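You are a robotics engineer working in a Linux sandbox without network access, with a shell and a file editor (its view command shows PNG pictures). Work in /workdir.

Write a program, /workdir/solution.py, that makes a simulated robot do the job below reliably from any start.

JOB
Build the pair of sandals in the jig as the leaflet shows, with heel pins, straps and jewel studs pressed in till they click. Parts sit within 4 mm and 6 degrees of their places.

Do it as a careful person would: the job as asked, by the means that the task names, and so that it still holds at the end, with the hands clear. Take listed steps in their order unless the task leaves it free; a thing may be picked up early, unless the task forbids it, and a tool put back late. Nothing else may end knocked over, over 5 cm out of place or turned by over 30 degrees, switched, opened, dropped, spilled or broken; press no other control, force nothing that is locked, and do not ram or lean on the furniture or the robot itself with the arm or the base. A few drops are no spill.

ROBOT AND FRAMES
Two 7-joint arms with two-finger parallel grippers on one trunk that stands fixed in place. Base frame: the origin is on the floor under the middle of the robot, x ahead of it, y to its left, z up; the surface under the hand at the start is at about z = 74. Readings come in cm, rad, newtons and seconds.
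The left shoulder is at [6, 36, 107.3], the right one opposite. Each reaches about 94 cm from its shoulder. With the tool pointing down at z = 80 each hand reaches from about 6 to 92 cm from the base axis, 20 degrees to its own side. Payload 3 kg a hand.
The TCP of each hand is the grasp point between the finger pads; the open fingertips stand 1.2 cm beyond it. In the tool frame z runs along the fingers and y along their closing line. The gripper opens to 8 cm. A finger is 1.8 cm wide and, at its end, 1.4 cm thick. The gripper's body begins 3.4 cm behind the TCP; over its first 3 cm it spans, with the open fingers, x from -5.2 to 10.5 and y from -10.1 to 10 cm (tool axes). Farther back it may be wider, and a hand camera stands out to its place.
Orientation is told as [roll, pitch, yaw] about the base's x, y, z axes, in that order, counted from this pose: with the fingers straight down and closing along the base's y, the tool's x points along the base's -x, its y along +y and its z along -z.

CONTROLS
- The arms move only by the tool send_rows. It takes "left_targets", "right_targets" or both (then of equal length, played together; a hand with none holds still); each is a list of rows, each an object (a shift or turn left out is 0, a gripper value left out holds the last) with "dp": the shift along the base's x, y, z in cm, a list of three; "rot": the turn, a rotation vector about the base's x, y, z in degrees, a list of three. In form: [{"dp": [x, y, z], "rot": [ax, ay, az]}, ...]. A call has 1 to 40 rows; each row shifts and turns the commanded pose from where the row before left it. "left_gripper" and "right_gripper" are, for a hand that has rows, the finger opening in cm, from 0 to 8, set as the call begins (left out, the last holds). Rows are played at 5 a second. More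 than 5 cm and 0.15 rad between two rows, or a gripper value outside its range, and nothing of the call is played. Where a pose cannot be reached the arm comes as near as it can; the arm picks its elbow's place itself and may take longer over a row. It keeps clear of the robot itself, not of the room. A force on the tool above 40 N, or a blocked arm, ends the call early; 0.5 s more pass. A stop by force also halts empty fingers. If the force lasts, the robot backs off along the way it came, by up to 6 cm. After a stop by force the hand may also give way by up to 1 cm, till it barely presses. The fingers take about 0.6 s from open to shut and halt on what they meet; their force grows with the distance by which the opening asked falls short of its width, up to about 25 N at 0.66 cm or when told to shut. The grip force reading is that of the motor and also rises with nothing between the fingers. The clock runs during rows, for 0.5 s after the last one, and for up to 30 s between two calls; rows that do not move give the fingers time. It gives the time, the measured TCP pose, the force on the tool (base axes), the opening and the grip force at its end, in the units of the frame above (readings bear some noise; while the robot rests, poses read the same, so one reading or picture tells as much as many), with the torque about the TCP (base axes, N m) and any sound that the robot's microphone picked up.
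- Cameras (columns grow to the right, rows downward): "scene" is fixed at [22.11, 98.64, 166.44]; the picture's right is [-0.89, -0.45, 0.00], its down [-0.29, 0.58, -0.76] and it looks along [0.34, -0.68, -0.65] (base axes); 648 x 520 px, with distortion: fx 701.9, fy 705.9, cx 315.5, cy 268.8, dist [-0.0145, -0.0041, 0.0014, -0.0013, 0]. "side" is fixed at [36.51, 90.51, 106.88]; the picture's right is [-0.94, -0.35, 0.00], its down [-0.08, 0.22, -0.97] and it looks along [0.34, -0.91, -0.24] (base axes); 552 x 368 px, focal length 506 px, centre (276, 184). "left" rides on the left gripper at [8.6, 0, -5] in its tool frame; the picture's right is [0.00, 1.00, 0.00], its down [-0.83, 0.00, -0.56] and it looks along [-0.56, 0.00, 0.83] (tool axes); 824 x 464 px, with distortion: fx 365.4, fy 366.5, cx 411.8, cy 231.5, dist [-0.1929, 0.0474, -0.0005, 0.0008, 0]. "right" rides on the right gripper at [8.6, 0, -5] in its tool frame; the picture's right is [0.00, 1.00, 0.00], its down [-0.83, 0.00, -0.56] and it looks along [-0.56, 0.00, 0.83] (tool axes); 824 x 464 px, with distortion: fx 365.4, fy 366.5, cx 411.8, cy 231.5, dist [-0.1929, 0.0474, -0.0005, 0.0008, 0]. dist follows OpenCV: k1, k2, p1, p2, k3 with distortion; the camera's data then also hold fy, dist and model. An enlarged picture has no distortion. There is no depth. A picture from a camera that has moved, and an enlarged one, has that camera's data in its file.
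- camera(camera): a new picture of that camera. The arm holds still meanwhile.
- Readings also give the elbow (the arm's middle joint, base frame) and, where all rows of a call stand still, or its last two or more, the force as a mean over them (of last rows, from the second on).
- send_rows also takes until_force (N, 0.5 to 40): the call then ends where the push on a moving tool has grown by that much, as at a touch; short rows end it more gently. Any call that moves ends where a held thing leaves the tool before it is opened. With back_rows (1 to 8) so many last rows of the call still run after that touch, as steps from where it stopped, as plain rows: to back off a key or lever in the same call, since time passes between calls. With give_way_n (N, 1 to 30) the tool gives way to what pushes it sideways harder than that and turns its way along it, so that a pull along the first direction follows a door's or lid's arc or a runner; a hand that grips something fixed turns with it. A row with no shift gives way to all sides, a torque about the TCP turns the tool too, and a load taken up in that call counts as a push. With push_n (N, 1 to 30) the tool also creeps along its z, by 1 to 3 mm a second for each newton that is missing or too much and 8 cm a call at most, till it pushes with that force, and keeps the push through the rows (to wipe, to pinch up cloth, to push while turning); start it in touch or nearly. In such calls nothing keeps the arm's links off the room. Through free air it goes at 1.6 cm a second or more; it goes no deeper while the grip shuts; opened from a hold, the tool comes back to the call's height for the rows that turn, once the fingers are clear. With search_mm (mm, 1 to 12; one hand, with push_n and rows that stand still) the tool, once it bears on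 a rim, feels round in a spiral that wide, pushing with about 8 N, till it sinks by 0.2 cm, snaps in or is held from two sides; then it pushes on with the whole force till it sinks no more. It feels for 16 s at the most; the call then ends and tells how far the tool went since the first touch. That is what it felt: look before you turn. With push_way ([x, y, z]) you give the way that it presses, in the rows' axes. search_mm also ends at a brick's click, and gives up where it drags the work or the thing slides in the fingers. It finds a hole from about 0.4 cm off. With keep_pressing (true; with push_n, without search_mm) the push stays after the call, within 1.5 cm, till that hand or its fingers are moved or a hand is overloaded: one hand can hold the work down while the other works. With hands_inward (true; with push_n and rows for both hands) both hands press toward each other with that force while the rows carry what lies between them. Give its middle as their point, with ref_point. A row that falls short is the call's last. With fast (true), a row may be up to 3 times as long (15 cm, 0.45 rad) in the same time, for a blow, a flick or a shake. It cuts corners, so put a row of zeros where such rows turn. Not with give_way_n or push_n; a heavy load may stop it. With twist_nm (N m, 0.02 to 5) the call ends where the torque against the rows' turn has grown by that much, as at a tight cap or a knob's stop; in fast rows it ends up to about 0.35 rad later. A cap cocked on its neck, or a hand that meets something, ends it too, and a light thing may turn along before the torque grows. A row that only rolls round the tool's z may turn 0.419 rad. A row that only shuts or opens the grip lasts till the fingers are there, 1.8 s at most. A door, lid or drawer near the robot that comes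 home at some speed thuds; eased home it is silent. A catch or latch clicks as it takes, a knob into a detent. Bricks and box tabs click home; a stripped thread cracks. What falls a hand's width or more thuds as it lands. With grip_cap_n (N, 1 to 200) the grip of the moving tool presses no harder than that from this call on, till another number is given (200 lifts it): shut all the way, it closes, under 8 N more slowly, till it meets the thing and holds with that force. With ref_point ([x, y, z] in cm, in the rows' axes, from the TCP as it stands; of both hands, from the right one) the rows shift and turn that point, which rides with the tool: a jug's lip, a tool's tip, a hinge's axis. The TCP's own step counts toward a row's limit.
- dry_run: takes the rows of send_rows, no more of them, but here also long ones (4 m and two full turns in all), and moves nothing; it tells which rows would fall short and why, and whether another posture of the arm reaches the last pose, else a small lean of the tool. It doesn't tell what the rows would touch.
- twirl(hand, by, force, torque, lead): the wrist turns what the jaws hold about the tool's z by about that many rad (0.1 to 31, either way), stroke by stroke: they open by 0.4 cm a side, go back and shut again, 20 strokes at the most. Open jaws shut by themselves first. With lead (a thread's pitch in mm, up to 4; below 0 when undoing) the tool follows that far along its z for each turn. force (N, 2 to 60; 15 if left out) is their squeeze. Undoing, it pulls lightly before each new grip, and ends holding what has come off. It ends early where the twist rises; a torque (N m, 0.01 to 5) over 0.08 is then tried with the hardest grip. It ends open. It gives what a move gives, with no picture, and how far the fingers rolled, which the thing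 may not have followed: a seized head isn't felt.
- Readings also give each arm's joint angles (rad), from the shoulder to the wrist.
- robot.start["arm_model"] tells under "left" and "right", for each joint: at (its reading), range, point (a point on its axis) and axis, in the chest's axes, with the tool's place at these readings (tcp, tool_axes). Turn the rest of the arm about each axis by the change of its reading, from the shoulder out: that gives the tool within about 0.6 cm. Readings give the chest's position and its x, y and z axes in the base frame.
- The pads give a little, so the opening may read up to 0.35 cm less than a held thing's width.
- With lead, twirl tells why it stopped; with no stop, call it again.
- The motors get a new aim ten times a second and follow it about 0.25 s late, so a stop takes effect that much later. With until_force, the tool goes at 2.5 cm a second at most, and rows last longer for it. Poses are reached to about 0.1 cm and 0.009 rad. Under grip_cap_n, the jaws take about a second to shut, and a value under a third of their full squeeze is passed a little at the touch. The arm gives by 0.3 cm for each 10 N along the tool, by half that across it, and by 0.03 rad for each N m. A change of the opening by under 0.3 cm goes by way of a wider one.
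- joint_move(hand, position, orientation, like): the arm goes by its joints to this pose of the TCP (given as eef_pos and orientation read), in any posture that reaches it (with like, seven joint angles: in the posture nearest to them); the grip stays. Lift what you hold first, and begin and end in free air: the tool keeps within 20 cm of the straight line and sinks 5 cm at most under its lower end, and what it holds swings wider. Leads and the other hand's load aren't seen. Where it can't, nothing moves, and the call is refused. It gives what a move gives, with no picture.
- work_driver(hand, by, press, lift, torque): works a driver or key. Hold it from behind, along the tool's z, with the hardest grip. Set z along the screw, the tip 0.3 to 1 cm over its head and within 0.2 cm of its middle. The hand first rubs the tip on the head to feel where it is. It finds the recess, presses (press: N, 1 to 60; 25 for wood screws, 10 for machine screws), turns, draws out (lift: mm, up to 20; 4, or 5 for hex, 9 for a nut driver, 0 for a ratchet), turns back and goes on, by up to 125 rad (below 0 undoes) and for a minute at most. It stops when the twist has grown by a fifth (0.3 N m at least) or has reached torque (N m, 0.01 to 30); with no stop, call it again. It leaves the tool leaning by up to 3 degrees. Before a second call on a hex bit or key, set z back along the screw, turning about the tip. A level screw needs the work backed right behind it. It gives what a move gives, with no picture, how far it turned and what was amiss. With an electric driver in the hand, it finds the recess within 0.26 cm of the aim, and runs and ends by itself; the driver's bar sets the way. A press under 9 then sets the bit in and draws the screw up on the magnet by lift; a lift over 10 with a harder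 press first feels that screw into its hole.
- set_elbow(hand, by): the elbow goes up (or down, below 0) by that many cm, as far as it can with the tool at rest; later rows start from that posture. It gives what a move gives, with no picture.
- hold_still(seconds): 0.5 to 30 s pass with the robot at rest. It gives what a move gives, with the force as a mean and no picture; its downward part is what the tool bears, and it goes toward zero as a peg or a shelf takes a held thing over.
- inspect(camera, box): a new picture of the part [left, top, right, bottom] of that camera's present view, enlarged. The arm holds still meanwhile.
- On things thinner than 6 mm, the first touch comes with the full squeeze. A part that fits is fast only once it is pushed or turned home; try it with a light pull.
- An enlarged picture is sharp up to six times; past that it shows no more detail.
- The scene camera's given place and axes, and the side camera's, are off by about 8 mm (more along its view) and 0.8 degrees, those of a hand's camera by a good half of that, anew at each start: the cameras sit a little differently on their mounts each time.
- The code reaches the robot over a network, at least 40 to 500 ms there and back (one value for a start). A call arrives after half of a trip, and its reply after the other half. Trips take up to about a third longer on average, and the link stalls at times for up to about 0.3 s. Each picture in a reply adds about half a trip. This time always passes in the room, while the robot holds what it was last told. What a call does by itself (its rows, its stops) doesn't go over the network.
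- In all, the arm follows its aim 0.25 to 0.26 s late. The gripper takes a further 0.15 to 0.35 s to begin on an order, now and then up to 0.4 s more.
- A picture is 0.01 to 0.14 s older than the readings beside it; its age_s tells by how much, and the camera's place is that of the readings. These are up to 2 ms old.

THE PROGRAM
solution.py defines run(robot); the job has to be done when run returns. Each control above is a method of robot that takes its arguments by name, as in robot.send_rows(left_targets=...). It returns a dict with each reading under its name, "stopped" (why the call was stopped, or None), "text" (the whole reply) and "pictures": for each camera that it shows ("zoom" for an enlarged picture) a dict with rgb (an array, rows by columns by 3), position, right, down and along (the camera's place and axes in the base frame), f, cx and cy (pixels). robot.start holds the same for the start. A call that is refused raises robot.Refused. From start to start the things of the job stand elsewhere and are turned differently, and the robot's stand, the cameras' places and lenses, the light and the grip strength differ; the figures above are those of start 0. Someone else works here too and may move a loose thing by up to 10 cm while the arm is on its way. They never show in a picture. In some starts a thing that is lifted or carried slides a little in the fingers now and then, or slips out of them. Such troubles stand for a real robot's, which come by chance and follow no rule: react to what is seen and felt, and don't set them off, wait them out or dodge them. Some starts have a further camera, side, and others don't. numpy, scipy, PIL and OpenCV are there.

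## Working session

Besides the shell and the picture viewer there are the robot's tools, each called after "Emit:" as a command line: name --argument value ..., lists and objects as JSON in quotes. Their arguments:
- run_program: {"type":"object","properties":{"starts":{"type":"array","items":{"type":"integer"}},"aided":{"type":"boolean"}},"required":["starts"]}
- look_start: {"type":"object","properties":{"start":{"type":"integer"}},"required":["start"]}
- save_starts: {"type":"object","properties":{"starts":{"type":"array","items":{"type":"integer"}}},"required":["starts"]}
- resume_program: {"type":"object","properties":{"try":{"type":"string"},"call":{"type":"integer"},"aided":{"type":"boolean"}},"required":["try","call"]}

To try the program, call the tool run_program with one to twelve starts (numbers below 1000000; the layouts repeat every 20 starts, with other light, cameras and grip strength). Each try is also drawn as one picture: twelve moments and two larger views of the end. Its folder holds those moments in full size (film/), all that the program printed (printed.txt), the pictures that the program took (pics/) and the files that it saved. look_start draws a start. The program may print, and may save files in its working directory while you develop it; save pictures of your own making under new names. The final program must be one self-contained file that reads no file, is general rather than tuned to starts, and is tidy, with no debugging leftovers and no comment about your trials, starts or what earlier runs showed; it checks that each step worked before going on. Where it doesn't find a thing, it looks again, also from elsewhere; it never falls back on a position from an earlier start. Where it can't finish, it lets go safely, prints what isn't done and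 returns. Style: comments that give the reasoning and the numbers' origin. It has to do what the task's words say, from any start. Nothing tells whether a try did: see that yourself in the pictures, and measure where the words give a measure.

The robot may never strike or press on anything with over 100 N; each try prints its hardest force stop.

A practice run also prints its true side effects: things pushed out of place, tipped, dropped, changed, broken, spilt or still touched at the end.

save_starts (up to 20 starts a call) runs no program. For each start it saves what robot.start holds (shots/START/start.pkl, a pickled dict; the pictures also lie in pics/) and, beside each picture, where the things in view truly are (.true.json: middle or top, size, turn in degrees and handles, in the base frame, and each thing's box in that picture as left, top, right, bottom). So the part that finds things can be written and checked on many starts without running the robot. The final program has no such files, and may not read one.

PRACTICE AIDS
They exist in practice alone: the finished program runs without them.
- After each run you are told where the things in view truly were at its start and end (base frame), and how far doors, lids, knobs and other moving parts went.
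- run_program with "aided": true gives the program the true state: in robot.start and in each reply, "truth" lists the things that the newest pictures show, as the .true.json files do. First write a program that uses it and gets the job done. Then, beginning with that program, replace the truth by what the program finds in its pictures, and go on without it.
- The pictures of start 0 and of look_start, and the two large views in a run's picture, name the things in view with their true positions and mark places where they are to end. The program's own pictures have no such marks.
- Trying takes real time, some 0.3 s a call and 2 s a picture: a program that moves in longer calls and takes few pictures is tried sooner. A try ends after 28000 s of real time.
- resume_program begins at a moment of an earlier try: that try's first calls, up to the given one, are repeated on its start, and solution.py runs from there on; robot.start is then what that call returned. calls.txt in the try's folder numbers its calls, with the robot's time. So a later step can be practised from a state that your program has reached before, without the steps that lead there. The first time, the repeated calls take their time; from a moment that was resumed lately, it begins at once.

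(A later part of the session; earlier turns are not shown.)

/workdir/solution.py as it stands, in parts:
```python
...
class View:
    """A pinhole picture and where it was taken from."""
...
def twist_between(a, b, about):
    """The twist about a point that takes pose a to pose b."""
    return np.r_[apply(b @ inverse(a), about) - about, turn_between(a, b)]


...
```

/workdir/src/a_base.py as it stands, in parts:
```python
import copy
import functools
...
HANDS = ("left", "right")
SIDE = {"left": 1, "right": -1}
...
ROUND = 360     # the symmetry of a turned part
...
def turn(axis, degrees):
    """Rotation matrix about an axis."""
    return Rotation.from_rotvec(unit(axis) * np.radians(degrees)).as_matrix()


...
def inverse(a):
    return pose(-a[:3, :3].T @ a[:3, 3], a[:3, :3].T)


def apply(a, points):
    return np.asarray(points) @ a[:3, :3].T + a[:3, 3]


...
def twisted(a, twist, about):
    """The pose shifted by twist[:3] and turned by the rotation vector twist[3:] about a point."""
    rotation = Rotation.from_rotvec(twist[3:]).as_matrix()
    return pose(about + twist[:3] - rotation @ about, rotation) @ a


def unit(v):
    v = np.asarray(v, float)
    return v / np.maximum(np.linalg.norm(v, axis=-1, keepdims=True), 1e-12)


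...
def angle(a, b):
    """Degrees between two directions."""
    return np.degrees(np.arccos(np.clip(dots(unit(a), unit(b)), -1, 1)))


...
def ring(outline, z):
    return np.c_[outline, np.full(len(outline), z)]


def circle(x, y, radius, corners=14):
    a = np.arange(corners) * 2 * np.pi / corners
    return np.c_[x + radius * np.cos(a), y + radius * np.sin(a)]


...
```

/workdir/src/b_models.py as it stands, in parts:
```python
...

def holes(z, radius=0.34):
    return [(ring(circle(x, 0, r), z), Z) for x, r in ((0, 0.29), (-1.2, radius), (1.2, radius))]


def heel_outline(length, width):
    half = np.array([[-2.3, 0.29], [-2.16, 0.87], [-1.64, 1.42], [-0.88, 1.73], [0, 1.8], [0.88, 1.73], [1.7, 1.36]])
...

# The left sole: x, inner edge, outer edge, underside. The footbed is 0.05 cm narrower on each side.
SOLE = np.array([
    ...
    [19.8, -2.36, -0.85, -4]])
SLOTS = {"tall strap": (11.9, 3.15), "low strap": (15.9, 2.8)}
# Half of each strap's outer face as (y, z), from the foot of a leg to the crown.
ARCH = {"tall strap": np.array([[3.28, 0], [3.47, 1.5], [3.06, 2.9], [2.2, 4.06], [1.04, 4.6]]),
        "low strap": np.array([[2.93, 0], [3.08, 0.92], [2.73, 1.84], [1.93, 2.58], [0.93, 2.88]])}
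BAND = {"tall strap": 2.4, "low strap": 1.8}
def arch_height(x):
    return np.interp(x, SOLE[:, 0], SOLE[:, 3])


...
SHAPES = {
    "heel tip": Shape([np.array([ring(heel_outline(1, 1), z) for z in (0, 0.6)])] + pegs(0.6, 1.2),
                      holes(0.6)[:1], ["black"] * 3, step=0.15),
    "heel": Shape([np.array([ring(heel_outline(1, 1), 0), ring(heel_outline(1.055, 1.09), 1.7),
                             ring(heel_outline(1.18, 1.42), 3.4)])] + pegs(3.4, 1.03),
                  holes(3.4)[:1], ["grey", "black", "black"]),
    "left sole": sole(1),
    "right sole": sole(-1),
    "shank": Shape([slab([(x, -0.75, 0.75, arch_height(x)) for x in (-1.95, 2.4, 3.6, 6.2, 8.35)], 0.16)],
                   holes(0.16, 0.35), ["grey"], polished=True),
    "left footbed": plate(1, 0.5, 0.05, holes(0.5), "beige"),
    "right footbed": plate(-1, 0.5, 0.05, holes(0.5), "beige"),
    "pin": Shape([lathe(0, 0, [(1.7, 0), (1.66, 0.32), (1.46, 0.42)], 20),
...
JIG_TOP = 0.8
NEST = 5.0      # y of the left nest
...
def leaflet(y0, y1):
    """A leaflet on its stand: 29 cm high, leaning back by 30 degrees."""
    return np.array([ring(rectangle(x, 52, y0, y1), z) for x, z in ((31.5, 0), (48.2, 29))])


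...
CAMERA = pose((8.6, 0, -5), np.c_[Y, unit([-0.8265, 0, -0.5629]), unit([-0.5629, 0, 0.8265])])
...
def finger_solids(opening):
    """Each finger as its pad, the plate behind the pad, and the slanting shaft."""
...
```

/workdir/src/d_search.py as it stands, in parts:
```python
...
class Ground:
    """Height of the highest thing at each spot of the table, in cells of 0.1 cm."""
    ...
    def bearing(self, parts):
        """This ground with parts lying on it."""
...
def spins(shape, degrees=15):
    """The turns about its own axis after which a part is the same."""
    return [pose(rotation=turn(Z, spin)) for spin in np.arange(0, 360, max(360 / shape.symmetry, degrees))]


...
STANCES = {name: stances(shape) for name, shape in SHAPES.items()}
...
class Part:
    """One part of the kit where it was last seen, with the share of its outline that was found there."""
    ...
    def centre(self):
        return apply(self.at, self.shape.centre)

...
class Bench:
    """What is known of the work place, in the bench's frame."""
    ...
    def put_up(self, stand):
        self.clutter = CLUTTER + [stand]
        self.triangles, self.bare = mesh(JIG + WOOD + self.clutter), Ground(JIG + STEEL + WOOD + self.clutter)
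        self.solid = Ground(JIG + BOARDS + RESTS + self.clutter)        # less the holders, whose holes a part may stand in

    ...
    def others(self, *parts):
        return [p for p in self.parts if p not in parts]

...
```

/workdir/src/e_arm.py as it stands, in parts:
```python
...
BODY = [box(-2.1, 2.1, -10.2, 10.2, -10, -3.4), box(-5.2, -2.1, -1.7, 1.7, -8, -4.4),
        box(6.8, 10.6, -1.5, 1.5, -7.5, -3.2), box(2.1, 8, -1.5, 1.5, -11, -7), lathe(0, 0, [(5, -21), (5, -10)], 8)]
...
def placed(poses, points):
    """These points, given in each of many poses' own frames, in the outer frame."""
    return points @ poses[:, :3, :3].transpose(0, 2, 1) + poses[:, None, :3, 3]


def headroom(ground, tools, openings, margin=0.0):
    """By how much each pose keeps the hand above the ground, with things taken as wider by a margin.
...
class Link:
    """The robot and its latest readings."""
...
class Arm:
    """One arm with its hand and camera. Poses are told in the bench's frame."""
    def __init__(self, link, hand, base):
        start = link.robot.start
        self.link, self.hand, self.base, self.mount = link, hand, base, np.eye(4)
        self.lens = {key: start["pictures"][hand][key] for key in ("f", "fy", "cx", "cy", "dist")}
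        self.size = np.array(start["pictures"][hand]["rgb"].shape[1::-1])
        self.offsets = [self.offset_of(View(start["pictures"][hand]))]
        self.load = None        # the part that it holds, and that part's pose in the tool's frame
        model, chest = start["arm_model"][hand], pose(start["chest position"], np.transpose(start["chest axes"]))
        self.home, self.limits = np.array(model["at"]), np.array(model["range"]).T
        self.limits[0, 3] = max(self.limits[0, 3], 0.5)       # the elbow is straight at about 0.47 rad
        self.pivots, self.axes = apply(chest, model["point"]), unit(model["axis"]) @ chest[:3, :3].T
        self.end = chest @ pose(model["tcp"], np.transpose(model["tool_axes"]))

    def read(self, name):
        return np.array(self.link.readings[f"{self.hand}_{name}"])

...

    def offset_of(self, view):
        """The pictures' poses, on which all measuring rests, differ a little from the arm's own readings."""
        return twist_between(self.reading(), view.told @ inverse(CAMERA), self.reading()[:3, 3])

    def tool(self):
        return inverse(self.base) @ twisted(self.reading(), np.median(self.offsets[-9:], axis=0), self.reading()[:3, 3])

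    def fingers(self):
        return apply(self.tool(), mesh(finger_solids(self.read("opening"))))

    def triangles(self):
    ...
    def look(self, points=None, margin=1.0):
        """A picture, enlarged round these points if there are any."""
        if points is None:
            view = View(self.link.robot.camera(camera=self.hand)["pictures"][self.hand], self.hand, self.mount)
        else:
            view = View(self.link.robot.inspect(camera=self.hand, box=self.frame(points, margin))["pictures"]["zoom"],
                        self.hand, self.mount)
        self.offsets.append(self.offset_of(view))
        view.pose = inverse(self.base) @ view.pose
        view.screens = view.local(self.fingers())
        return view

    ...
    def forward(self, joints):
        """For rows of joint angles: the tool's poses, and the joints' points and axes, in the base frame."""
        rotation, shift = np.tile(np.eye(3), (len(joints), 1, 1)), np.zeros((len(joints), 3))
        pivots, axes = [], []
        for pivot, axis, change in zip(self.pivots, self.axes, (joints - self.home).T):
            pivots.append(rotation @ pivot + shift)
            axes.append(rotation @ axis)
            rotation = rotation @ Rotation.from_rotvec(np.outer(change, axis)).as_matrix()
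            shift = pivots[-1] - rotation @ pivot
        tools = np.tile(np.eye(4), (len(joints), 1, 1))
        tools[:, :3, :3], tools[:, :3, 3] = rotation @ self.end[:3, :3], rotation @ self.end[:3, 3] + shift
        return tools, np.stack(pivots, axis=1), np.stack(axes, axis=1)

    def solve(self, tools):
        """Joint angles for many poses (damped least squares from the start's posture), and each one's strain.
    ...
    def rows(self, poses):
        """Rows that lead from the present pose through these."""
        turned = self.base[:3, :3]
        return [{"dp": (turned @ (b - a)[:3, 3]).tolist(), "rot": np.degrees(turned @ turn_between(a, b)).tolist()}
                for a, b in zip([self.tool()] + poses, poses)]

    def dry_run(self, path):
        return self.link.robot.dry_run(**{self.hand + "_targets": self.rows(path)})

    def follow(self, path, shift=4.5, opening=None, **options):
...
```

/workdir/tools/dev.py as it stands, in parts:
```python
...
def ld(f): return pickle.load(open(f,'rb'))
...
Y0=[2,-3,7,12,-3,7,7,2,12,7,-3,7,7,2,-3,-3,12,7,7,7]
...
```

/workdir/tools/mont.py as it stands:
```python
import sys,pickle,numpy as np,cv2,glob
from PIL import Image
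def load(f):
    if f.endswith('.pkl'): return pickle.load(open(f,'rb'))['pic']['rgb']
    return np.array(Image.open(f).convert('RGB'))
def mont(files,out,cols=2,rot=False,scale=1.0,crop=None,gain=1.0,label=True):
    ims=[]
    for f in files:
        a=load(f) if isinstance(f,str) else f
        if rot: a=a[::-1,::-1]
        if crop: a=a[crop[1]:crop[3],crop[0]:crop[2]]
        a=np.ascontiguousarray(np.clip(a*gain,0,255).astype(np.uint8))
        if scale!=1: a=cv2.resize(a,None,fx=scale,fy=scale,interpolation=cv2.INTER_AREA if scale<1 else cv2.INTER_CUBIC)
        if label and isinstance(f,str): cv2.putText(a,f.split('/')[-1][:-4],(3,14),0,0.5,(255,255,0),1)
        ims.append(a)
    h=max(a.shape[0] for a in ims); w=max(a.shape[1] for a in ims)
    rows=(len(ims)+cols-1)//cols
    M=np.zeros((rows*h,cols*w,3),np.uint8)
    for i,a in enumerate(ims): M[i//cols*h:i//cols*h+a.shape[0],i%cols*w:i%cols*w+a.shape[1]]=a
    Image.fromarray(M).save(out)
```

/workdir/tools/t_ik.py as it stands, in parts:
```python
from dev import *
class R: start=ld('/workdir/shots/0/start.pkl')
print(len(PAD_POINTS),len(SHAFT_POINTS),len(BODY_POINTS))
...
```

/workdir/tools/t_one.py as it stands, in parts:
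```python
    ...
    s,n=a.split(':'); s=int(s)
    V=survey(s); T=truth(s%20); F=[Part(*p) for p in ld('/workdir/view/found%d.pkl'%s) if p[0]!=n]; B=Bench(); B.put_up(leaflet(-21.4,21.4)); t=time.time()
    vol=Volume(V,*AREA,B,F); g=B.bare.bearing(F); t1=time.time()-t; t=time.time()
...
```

```bash
cd /workdir; python - <<'E'
s=open('/workdir/src/b_models.py').read()
s=s.replace('''def holes(z, radius=0.34):
    return [(ring(circle(x, 0, r), z), Z) for x, r in ((0, 0.29), (-1.2, radius), (1.2, radius))]
''','''def holes(z, radius=0.34):
    """The rims of the pin's hole and the pegs' holes, on the underside and at this height."""
    return [(ring(circle(x, 0, r), height), normal) for x, r in ((0, 0.29), (-1.2, radius), (1.2, radius))
            for height, normal in ((z, Z), (0, -Z))]
''').replace('holes(0.6)[:1]','holes(0.6)[:2]').replace('holes(3.4)[:1]','[hole for i, hole in enumerate(holes(3.4)) if i not in (2, 4)]')
open('/workdir/src/b_models.py','w').write(s)
s=open('/workdir/src/e_arm.py').read()
s=s.replace('''    def tool(self):
        return inverse(self.base) @ twisted(self.reading(), np.median(self.offsets[-9:], axis=0), self.reading()[:3, 3])
''','''    def tool(self):
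        """The tool's pose. The readings bear some noise; a picture taken since the last move has none."""
        reading = self.reading()
        offset = self.offsets[-1] if np.allclose(reading, self.pictured) else np.median(self.offsets[-15:], axis=0)
        return inverse(self.base) @ twisted(reading, offset, reading[:3, 3])
''').replace('''        self.offsets = [self.offset_of(View(start["pictures"][hand]))]
''','''        self.offsets, self.pictured = [], None
        self.note(View(start["pictures"][hand]))
''').replace('''    def offset_of(self, view):''','''    def note(self, view):''').replace('''        return twist_between(self.reading(), view.told @ inverse(CAMERA), self.reading()[:3, 3])
''','''        self.pictured = self.reading()
        self.offsets.append(twist_between(self.pictured, view.told @ inverse(CAMERA), self.pictured[:3, 3]))
''').replace("self.offsets.append(self.offset_of(view))","self.note(view)")
s=s.replace('''    def dry_run(self, path):
        return self.link.robot.dry_run(**{self.hand + "_targets": self.rows(path)})
''','''    def can_follow(self, path):
        return "every row is in reach" in self.link.robot.dry_run(**{self.hand + "_targets": self.rows(path)})["text"]
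''')
open('/workdir/src/e_arm.py','w').write(s)
E
cat > src/f_plan.py <<'E'


# ---------------------------------------------------------------- ways to hold a part

def on_arch(x, height, y=0):
    return np.array([x, y, arch_height(x) + height])


def plate_pinches(side, thickness, inset):
    middle = thickness / 2
    return [(on_arch(1.7, middle), Y, 5.57 - 2 * inset, 0), (on_arch(0.2, middle), Y, 5.54 - 2 * inset, 0.5),
            (on_arch(6.2, middle, 0.52 * side), turn(Z, 4 * side) @ Y, 5.4 - 2 * inset, 1.5)] + [
        (on_arch(x, middle, y * side), Z, thickness, 2) for x, y in ((-2.1, 0), (13.8, 3.1), (13.8, -3.1))]


def strap_pinches(name):
    arch, band = ARCH[name], BAND[name]
    shoulders = [((0, side * (y - 0.1), z), X, band, 1.2) for y, z in (arch[1:4] + arch[2:] - [0, 0.15]) / 2 for side in (1, -1)]
    return [((0, 0, arch[1, 1]), Y, 2 * arch[1, 0], 0), ((0, 0, arch[-1, 1] - 0.13), X, band, 0.5),
            ((band / 2 - 0.5, 0, arch[-1, 1] - 0.13), Z, 0.25, 1.5)] + shoulders


# Pairs of faces or edges that lie opposite each other: the point between them, the closing line, the
# width, and a cost that is higher where the hold is less sure.
PINCHES = {
    "heel tip": [((0, 0, 0.35), Y, 3.6, 0.2), ((-0.3, 0, 0.35), X, 4.0, 0), ((0, 0, 1.25), X, 3.0, 0.6),
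                 ((0, 1.15, 0.3), Z, 0.6, 2)],
    "heel": [((0, 0, 3.3), Y, 5.11, 0.2), ((-0.35, 0, 3.3), X, 4.72, 0), ((0, 0, 0.9), Y, 4.0, 2), ((0, 1.2, 1.7), Z, 3.4, 2)],
    "left sole": plate_pinches(1, 0.6, 0), "right sole": plate_pinches(-1, 0.6, 0),
    "left footbed": plate_pinches(1, 0.5, 0.05), "right footbed": plate_pinches(-1, 0.5, 0.05),
    "shank": [(on_arch(x, 0.08), Y, 1.5, cost) for x, cost in ((1.8, 0), (0, 0.3), (4.9, 1), (7.2, 1.2))] + [
        (on_arch(x, 0.08, y), axis, 0.16, 1.2) for x, axis in ((0.4, Z), (4.9, turn(Y, 32) @ Z), (7.2, turn(Y, 32) @ Z))
        for y in (-0.2, 0.2)],
    "pin": [((0, 0, 0.16), Y, 3.38, 0), ((0, 0, -1.9), Y, 0.5, 0.8), ((0, 0, -3.2), Y, 0.5, 1.2), ((1.2, 0, 0.21), Z, 0.42, 1.2)],
    "tall strap": strap_pinches("tall strap"), "low strap": strap_pinches("low strap"),
    "stud": [((0, 0, 0.3), Y, 2.0, 0), ((0, 0, -0.35), Y, 0.44, 1.5), ((0, 0, 0.22), Z, 1.61, 2)],
}
# Where on the pad a pinch may lie (tool x, z), with its cost: the grooves cross at z = 0.38, the pad ends at 1.25.
PAD_SPOTS = ((0, 0.38, 0), (0, 0.75, 0.1), (0, 0.95, 0.25), (0, 1.1, 0.55), (0.5, 0.9, 0.7), (-0.5, 0.9, 0.7))
GAP = 0.45      # left between a pad and the part on the way in, a few times the error of the part's measured place


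def inside(solids, points, margin):
    """Which points lie in one of these convex solids, or within a margin of it."""
    hit = np.zeros(points.shape[:-1], bool)
    for solid in solids:
        corners = solid.reshape(-1, 3)
        near = ((points > corners.min(axis=0) - margin) & (points < corners.max(axis=0) + margin)).all(axis=-1)
        planes = ConvexHull(corners).equations
        hit[near] |= (points[near] @ planes[:, :3].T + planes[:, 3]).max(axis=1) < margin
    return hit


class Grips:
    """All the ways to hold one kind of part: each pinch from every side from which the hand gets at it."""

    def __init__(self, name):
        self.shape, found = SHAPES[name], []
        for point, axis, width, cost in PINCHES[name]:
            first = -Z if abs(axis[2]) < 0.5 else unit(np.cross(axis, Y))
            tools, costs = [], []
            for degrees, flip, (x, z, extra) in itertools.product(range(0, 360, 9), (1, -1)[:1 + (self.shape.symmetry == 1 or abs(
                    point[1]) + abs(axis[2]) > 0)], PAD_SPOTS):
                along = turn(axis, degrees) @ first
                rotation = np.c_[np.cross(flip * axis, along), flip * axis, along]
                tools.append(pose(point - rotation @ [x, 0, z], rotation))
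                costs.append(cost + extra + 0.15 * (degrees % 90 > 0))
            points = placed(np.linalg.inv(tools), self.shape.points[::1 + len(self.shape.points) // 700])
            blocked = inside(finger_solids(width + 0.2), points, 0) | inside(BODY, points, 0.25)
            for back in (0, 1, 2.5):
                blocked |= inside(finger_solids(min(width + 2 * GAP, 8)), points + back * Z, 0.15)
            found += [(tool, width, c) for tool, c, hit in zip(tools, costs, blocked.any(axis=1)) if not hit]
        self.tools, self.widths, self.costs = (np.array(column) for column in zip(*found))

    def holds(self, at, ground, arms, lifts=(0,), among=None, upright=1.0):
        """For each arm and grip, the cheapest way to have the hand on a part in this pose.

        The part may be held up to a lift above that pose. A leaning hand costs more, by the factor
        upright, and so does a tight spot. With no arms, reach is left out of account.
        """
        if self.shape.symmetry == ROUND:       # so that one of the spins has the closing line level
            at = at @ pose(rotation=turn(Z, np.degrees(np.arctan2(at[2, 1], at[2, 0])) * (abs(at[2, 2]) < 0.99)))
        among = np.arange(len(self.tools)) if among is None else among
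        parts = np.array([at @ spin for spin in spins(self.shape, 30 if abs(at[2, 2]) > 0.95 else 15)])
        tools = (parts[:, None] @ self.tools[among]).reshape(-1, 4, 4)
        lean, roll = angle(tools[:, :3, 2], -Z), np.abs(90 - angle(tools[:, :3, 1], Z))
        index = np.nonzero((lean < 66) & (roll < 40))[0]
        tools, lean, roll = tools[index], lean[index], roll[index]
        spin, grip = index // len(among), among[index % len(among)]
        widths = self.widths[grip]
        openings = np.minimum(widths + 2 * GAP, 8)
        room = headroom(ground, tools, openings)
        index = np.nonzero(room > -max(lifts))[0]
        room[index] = np.minimum(room[index], headroom(ground, tools[index], widths[index] + 0.3))
        lift = np.r_[lifts, np.inf][np.searchsorted(lifts, -room)]
        index = np.nonzero(np.isfinite(lift))[0]
        tools, spin, grip, lift, openings = tools[index], spin[index], grip[index], lift[index], openings[index]
        tools[:, 2, 3] += lift
        cost = upright * ((lean[index] / 45) ** 2 + (roll[index] / 25) ** 2) + (lift > lifts[0]) * 0.5 * lift / max(*lifts, 0.1)
        cost += np.where(headroom(ground, tools @ pose(-2 * Z), openings) > 0, 0, np.inf)
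        cost += 0.6 * (headroom(ground, tools, openings, 0.3) < -0.02) + 0.3 * (headroom(ground, tools, openings, 1.2) < -0.02)
        result = {}
        for arm in arms or [None]:
            joints, strain = arm.solve(tools) if arm and len(tools) else (np.zeros((len(tools), 7)), 0)
            total = cost + strain
            for i in np.argsort(-total):
                if np.isfinite(total[i]):
                    result[arm, grip[i]] = Hold(total[i], arm, self.tools[grip[i]], self.widths[grip[i]], tools[i], joints[i])
        return result


Hold = collections.namedtuple("Hold", "cost arm grip width tool joints")
grips_of = functools.lru_cache(None)(Grips)


# ---------------------------------------------------------------- where the parts belong

Step = collections.namedtuple("Step", "name support offset entry lifts")
# The leaflet's order. offset: the part's place on its support. entry: how far above it the two first
# touch. lifts: from how high it may be let go, already guided, where the fingers can't go all the way.
STEPS = [
    Step("heel tip", None, (0, 0, 0), 0.3, (0, 0.1, 0.18)),
    Step("heel", "heel tip", (0, 0, 0.6), 1.2, (0,)),
    Step("{} sole", "heel", (0, 0, 3.4), 1.03, (0, 0.2)),
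    Step("shank", "{} sole", (0, 0, 0.4), 0.63, (0.2, 0.3, 0.4)),
    Step("{} footbed", "{} sole", (0, 0, 0.6), 0.45, (0, 0.1, 0.2)),
    Step("pin", "{} footbed", (0, 0, 0.5), 4.73, (0, 0.5, 1, 2, 2.8)),
    Step("tall strap", "{} footbed", (SLOTS["tall strap"][0], 0, -3.5), 0.92, (0, 0.2)),
    Step("low strap", "{} footbed", (SLOTS["low strap"][0], 0, -3.5), 0.92, (0, 0.2)),
    Step("stud", "tall strap", (0, 0, 4.6), 0.58, (0, 0.1)),
]
SNAPS = ("pin", "tall strap", "low strap", "stud")


class Seat:
    """The place of one part in one sandal, and the part that has been put there."""

    def __init__(self, step, side, seats):
        self.name, self.side, self.step, self.part = step.name.format(side), side, step, None
        self.support = next((s for s in seats if s.side == side and s.name == str(step.support).format(side)), None)
        self.nominal = (self.support.nominal if self.support else pose((0, NEST * SIDE[side], JIG_TOP))) @ pose(step.offset)

    def pose(self):
        """Level and at its own height, but shifted and turned with its support as that really lies."""
        if not self.support:
            return self.nominal
        x, y, _ = apply(self.support.part.at, self.step.offset)
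        heading = self.support.part.at[:, 0]
        if self.name.endswith("sole"):         # the toe goes between the jig's stops, 13 cm ahead
            heading = (13, self.nominal[1, 3] - y)
        return pose((x, y, self.nominal[2, 3]), turn(Z, np.degrees(np.arctan2(heading[1], heading[0]))))


# ---------------------------------------------------------------- plans

Plan = collections.namedtuple("Plan", "cost pick put")
STRIP = [(x, y) for x in (-10, -13) for y in (14, 22, 6, 30, 38, -2, -10)]      # bare table before the left rack
SPARE = 3       # cm kept free round a part that is laid there, for the fingers that will fetch it


def best_plan(grips, picks, puts):
    plans = [Plan(grips.costs[grip] + pick.cost + puts[arm, grip].cost + 0.1 * abs(pick.joints[6] - puts[arm, grip].joints[6])
                  + 0.05 * abs(pick.joints[6] - arm.read("joint angles")[6]), pick, puts[arm, grip])
             for (arm, grip), pick in picks.items() if (arm, grip) in puts]
    return min(plans, key=lambda plan: plan.cost, default=None)


def lying(shape, stance, heading, x, y):
    """The pose of a part that rests on the table in a stance, with its middle over a spot."""
    rotation = turn(Z, heading) @ stance
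    middle = rotation @ shape.centre
    return pose((x - middle[0], y - middle[1], -(shape.hull @ rotation[2]).min()), rotation)


def handy_stances(name, seated):
    """The stances from which a part can go straight to its seat, each with the cost of that."""
    grips, result = grips_of(name), []
    best = {}
    for (_, grip), hold in seated.items():
        best[grip] = min(best.get(grip, np.inf), hold.cost)
    for stance in STANCES[name]:
        picks = grips.holds(lying(grips.shape, stance, 0, 0, 0), TABLE, [], among=np.array(list(best), int))
        result.append((min([grips.costs[g] + pick.cost + best[g] for (_, g), pick in picks.items()], default=np.inf), stance))
    # A sole or a shank that is propped on its toe as if it were in the jig would tip over backward.
    if grips.shape.radius > 5:
        result = result[1:]
    return [(cost, stance) for cost, stance in result if cost < min(r[0] for r in result) + 1.5]


def table_holds(name, stances, ground, arm, among):
    """For each of these grips, the cheapest way for an arm to lay the part on the bare table."""
    grips, result = grips_of(name), {}
    for (later, stance), heading in itertools.product(stances, range(0, 360, 30)):
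        for x, y in STRIP:
            at = lying(grips.shape, stance, heading, x, y * SIDE[arm.hand])
            points = apply(at, grips.shape.points)
            if points[:, 0].min() > TABLE_EDGE + 2 and ground.at(points, SPARE).max() == 0:
                extra = later + 0.002 * abs((heading + 180) % 360 - 180) + 0.02 * STRIP.index((x, y))
                for key, hold in grips.holds(at, ground, [arm], (0, 0.1, 0.25), among).items():
                    if key not in result or hold.cost + extra < result[key].cost:
                        result[key] = hold._replace(cost=hold.cost + extra)
                break
    return result


def cheapest(grips, holds, arm, most):
    """An arm's cheapest grips among these holds; grips that are much like a cheaper one are left out."""
    kept = []
    for grip in sorted((g for a, g in holds if a is arm), key=lambda g: grips.costs[g] + holds[arm, g].cost):
        if len(kept) < most and sum(np.abs(grips.tools[k] - grips.tools[grip]).max() < 0.45 and
                                    np.allclose(grips.tools[k, :3, :3], grips.tools[grip, :3, :3]) for k in kept) < 2:
            kept.append(grip)
    return np.array(kept, int)


TABLE, TABLE_EDGE = Ground([]), -20
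E
sed -i 's/^import copy/import collections\nimport copy/' src/a_base.py
cd tools; cat > t_plan.py <<'E'
from dev import *
class R: start=ld('/workdir/shots/0/start.pkl')
for n in SHAPES:
    t=time.time(); g=grips_of(n); print(n,len(g.tools),'%.1f'%(time.time()-t),end='; ')
print()
def desc(h,name):
    if h is None: return '-'
    g=h.grip; return '%s w%.1f th%d lean%d c%.1f'%(h.arm.hand[0],h.width,angle(g[:3,2],-Z),angle(h.tool[:3,2],-Z),h.cost)
for s in map(int,sys.argv[1:]):
    B=Bench(); B.put_up(leaflet(-21.4,21.4)); B.parts=[Part(*p) for p in ld('/workdir/view/found%d.pkl'%s)]
    L=Link(R); arms=[Arm(L,h,pose((52.6,Y0[s%20],74))) for h in HANDS]; seats=[]
    for st in STEPS:
        for side in HANDS: seats.append(Seat(st,side,seats))
    for seat in seats:
        c=[p for p in B.parts if p.name==seat.name and not p.fitted]
        if not c: p=Part(seat.name,seat.pose()); B.parts.append(p)
        else:
            p=max(c,key=lambda p:p.centre()[1]*SIDE[seat.side]); t=time.time(); G=grips_of(p.name); g=B.bare.bearing(B.others(p))
            picks=G.holds(p.at,g,arms); g2=B.bare.bearing([q for q in B.others(p) if q.fitted or abs(q.centre()[1])>12 or q.centre()[0]>22])
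            puts=G.holds(seat.pose(),g2,arms,seat.step.lifts,upright=3); pl=best_plan(G,picks,puts); t1=time.time()-t
            line='%-13s %s n%d/%d %.1fs '%(p.name,p.centre().round()[:2].astype(int),len(picks),len(puts),t1)+('%.1f %s -> %s lift %.2f'%(pl.cost,desc(pl.pick,p.name),desc(pl.put,p.name),(pl.put.tool@inverse(pl.put.grip))[2,3]-seat.pose()[2,3]) if pl else 'NONE')
            if not pl or pl.cost>4:
                t=time.time(); hs=handy_stances(p.name,puts); tp={}
                for a in arms:
                    am=cheapest(G,picks,a,60)
                    if len(am): tp.update(table_holds(p.name,hs,g,a,am))
                pl=best_plan(G,picks,tp); line+=' || %s '%[(round(c,1),int(angle(x[:,2],Z))) for c,x in hs]+('%.1f %s -> %s'%(pl.cost,desc(pl.pick,p.name),desc(pl.put,p.name)) if pl else 'NONE')+' %.1fs'%(time.time()-t)
            print(line.replace('np.float64',''))
        p.at=seat.pose(); p.fitted=True; seat.part=p
E
OMP_NUM_THREADS=1 python t_plan.py 0
```

```text
heel tip 1250 1.7; heel 1454 2.0; left sole 1287 3.4; right sole 1282 2.5; shank 3416 4.2; left footbed 1312 2.4; right footbed 1293 2.4; pin 715 1.1; tall strap 2259 2.7; low strap 2704 1.9; stud 721 0.7; 
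heel tip      [26  4] n1/54 0.4s 2.3 l w3.6 th0 lean1 c1.0 -> l w3.6 th0 lean0 c0.5 lift 0.18
heel tip      [27 -3] n0/42 0.3s NONE || [((0.7), 0)] NONE 0.1s
heel          [21 18] n156/403 0.6s 0.2 l w5.1 th0 lean0 c0.0 -> l w5.1 th0 lean0 c0.0 lift 0.00
heel          [ 27 -13] n0/330 0.4s NONE || [((0.0), 0)] NONE 0.1s
left sole     [5 7] n37/634 0.6s 2.8 r w5.4 th17 lean4 c0.3 -> r w5.4 th17 lean17 c0.5 lift 0.00
right sole    [  8 -16] n160/633 0.6s 0.6 r w5.6 th0 lean0 c0.0 -> r w5.6 th0 lean0 c0.0 lift 0.00
shank         [10 37] n12/8 0.4s 1.5 l w1.5 th0 lean5 c0.0 -> l w1.5 th0 lean0 c0.8 lift 0.40
shank         [  7 -40] n3/8 0.3s NONE || [((1.5), 17)] NONE 0.1s
left footbed  [ 8 28] n92/344 0.5s 0.6 l w5.5 th0 lean0 c0.0 -> l w5.5 th0 lean0 c0.0 lift 0.00
right footbed [  8 -28] n110/349 0.6s 0.6 r w5.5 th0 lean0 c0.0 -> r w5.5 th0 lean0 c0.0 lift 0.00
pin           [20  2] n450/156 2.4s 3.8 l w3.4 th27 lean44 c1.3 -> l w3.4 th27 lean27 c1.3 lift 1.00
pin           [ 37 -33] n47/157 1.8s NONE || [((0.2), 0)] NONE 0.6s
tall strap    [30 30] n681/1563 2.7s 1.3 l w2.4 th8 lean5 c0.3 -> l w2.4 th8 lean8 c0.1 lift -0.00
tall strap    [ 41 -34] n268/1277 2.6s 2.8 r w2.4 th18 lean17 c0.7 -> r w2.4 th18 lean18 c0.5 lift 0.00
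low strap     [38 29] n276/56 1.3s NONE || [((0.6), 0)] 4.1 l w1.8 th26 lean26 c0.8 -> l w1.8 th26 lean26 c1.6 0.9s
low strap     [ 24 -41] n638/62 1.6s 1.0 r w6.2 th8 lean9 c0.4 -> r w6.2 th8 lean8 c0.1 lift -0.00
stud          [25 40] n41/35 0.8s 0.9 l w2.0 th0 lean14 c0.1 -> l w2.0 th0 lean0 c0.0 lift 0.00
stud          [14 -5] n0/35 0.7s NONE || [((0.6), 0), ((1.1), 34)] NONE 0.2s
```

```bash
cd /workdir && ls -la . src tools && wc -l src/*.py
```

```text
.:
total 112
drwxr-xr-x  9 agent agent  4096 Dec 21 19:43 .
drwxr-xr-x 22 root  root   4096 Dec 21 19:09 ..
drwxr-xr-x  2 agent agent  4096 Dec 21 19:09 pics
drwxr-xr-x 31 agent agent  4096 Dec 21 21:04 runs
drwxr-xr-x 42 agent agent  4096 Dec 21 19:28 shots
-rw-r--r--  1 agent agent 70008 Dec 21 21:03 solution.py
drwxr-xr-x  2 agent agent  4096 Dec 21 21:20 src
drwxr-xr-x  3 agent agent  4096 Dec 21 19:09 start0
drwxr-xr-x  2 agent agent  4096 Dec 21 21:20 tools
drwxr-xr-x  2 agent agent  4096 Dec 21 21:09 view

src:
total 108
drwxr-xr-x 2 agent agent  4096 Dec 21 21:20 .
drwxr-xr-x 9 agent agent  4096 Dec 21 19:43 ..
-rw-r--r-- 1 agent agent  7693 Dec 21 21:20 a_base.py
-rw-r--r-- 1 agent agent  8750 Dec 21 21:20 b_models.py
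-rw-r--r-- 1 agent agent 19795 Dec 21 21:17 c_vision.py
-rw-r--r-- 1 agent agent 21861 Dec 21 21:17 d_search.py
-rw-r--r-- 1 agent agent 12298 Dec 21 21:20 e_arm.py
-rw-r--r-- 1 agent agent 12372 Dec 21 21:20 f_plan.py
-rw-r--r-- 1 agent agent  2084 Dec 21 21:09 g_job.py

tools:
total 108
drwxr-xr-x 2 agent agent 4096 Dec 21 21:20 .
drwxr-xr-x 9 agent agent 4096 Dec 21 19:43 ..
-rw-r--r-- 1 agent agent 2955 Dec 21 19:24 ba.py
-rw-r--r-- 1 agent agent  249 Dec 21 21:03 build.py
-rw-r--r-- 1 agent agent 3600 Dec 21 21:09 dev.py
-rw-r--r-- 1 agent agent 1688 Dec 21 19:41 grid.py
-rw-r--r-- 1 agent agent 3865 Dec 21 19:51 m_big.py
-rw-r--r-- 1 agent agent 1637 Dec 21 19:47 m_small.py
-rw-r--r-- 1 agent agent 3282 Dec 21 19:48 m_small2.py
-rw-r--r-- 1 agent agent 1028 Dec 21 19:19 mont.py
-rw-r--r-- 1 agent agent 4496 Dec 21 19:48 sfit.py
-rw-r--r-- 1 agent agent  644 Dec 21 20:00 t_cal.py
-rw-r--r-- 1 agent agent 1642 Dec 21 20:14 t_col.py
-rw-r--r-- 1 agent agent  883 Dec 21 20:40 t_col2.py
-rw-r--r-- 1 agent agent  994 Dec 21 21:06 t_det.py
-rw-r--r-- 1 agent agent 1008 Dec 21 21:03 t_ik.py
-rw-r--r-- 1 agent agent  385 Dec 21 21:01 t_leaf.py
-rw-r--r-- 1 agent agent  767 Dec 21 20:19 t_map.py
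-rw-r--r-- 1 agent agent  878 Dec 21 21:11 t_one.py
-rw-r--r-- 1 agent agent 2053 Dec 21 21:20 t_plan.py
-rw-r--r-- 1 agent agent  208 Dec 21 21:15 t_prof.py
-rw-r--r-- 1 agent agent  663 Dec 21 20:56 t_sh.py
-rw-r--r-- 1 agent agent  812 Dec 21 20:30 t_show.py
-rw-r--r-- 1 agent agent  473 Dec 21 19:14 truth.py
-rw-r--r-- 1 agent agent  777 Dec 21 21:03 x_survey.py
-rw-r--r-- 1 agent agent 3420 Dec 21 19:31 xlib.py
  200 src/a_base.py
  167 src/b_models.py
  349 src/c_vision.py
  381 src/d_search.py
  226 src/e_arm.py
  216 src/f_plan.py
   41 src/g_job.py
 1580 total
```

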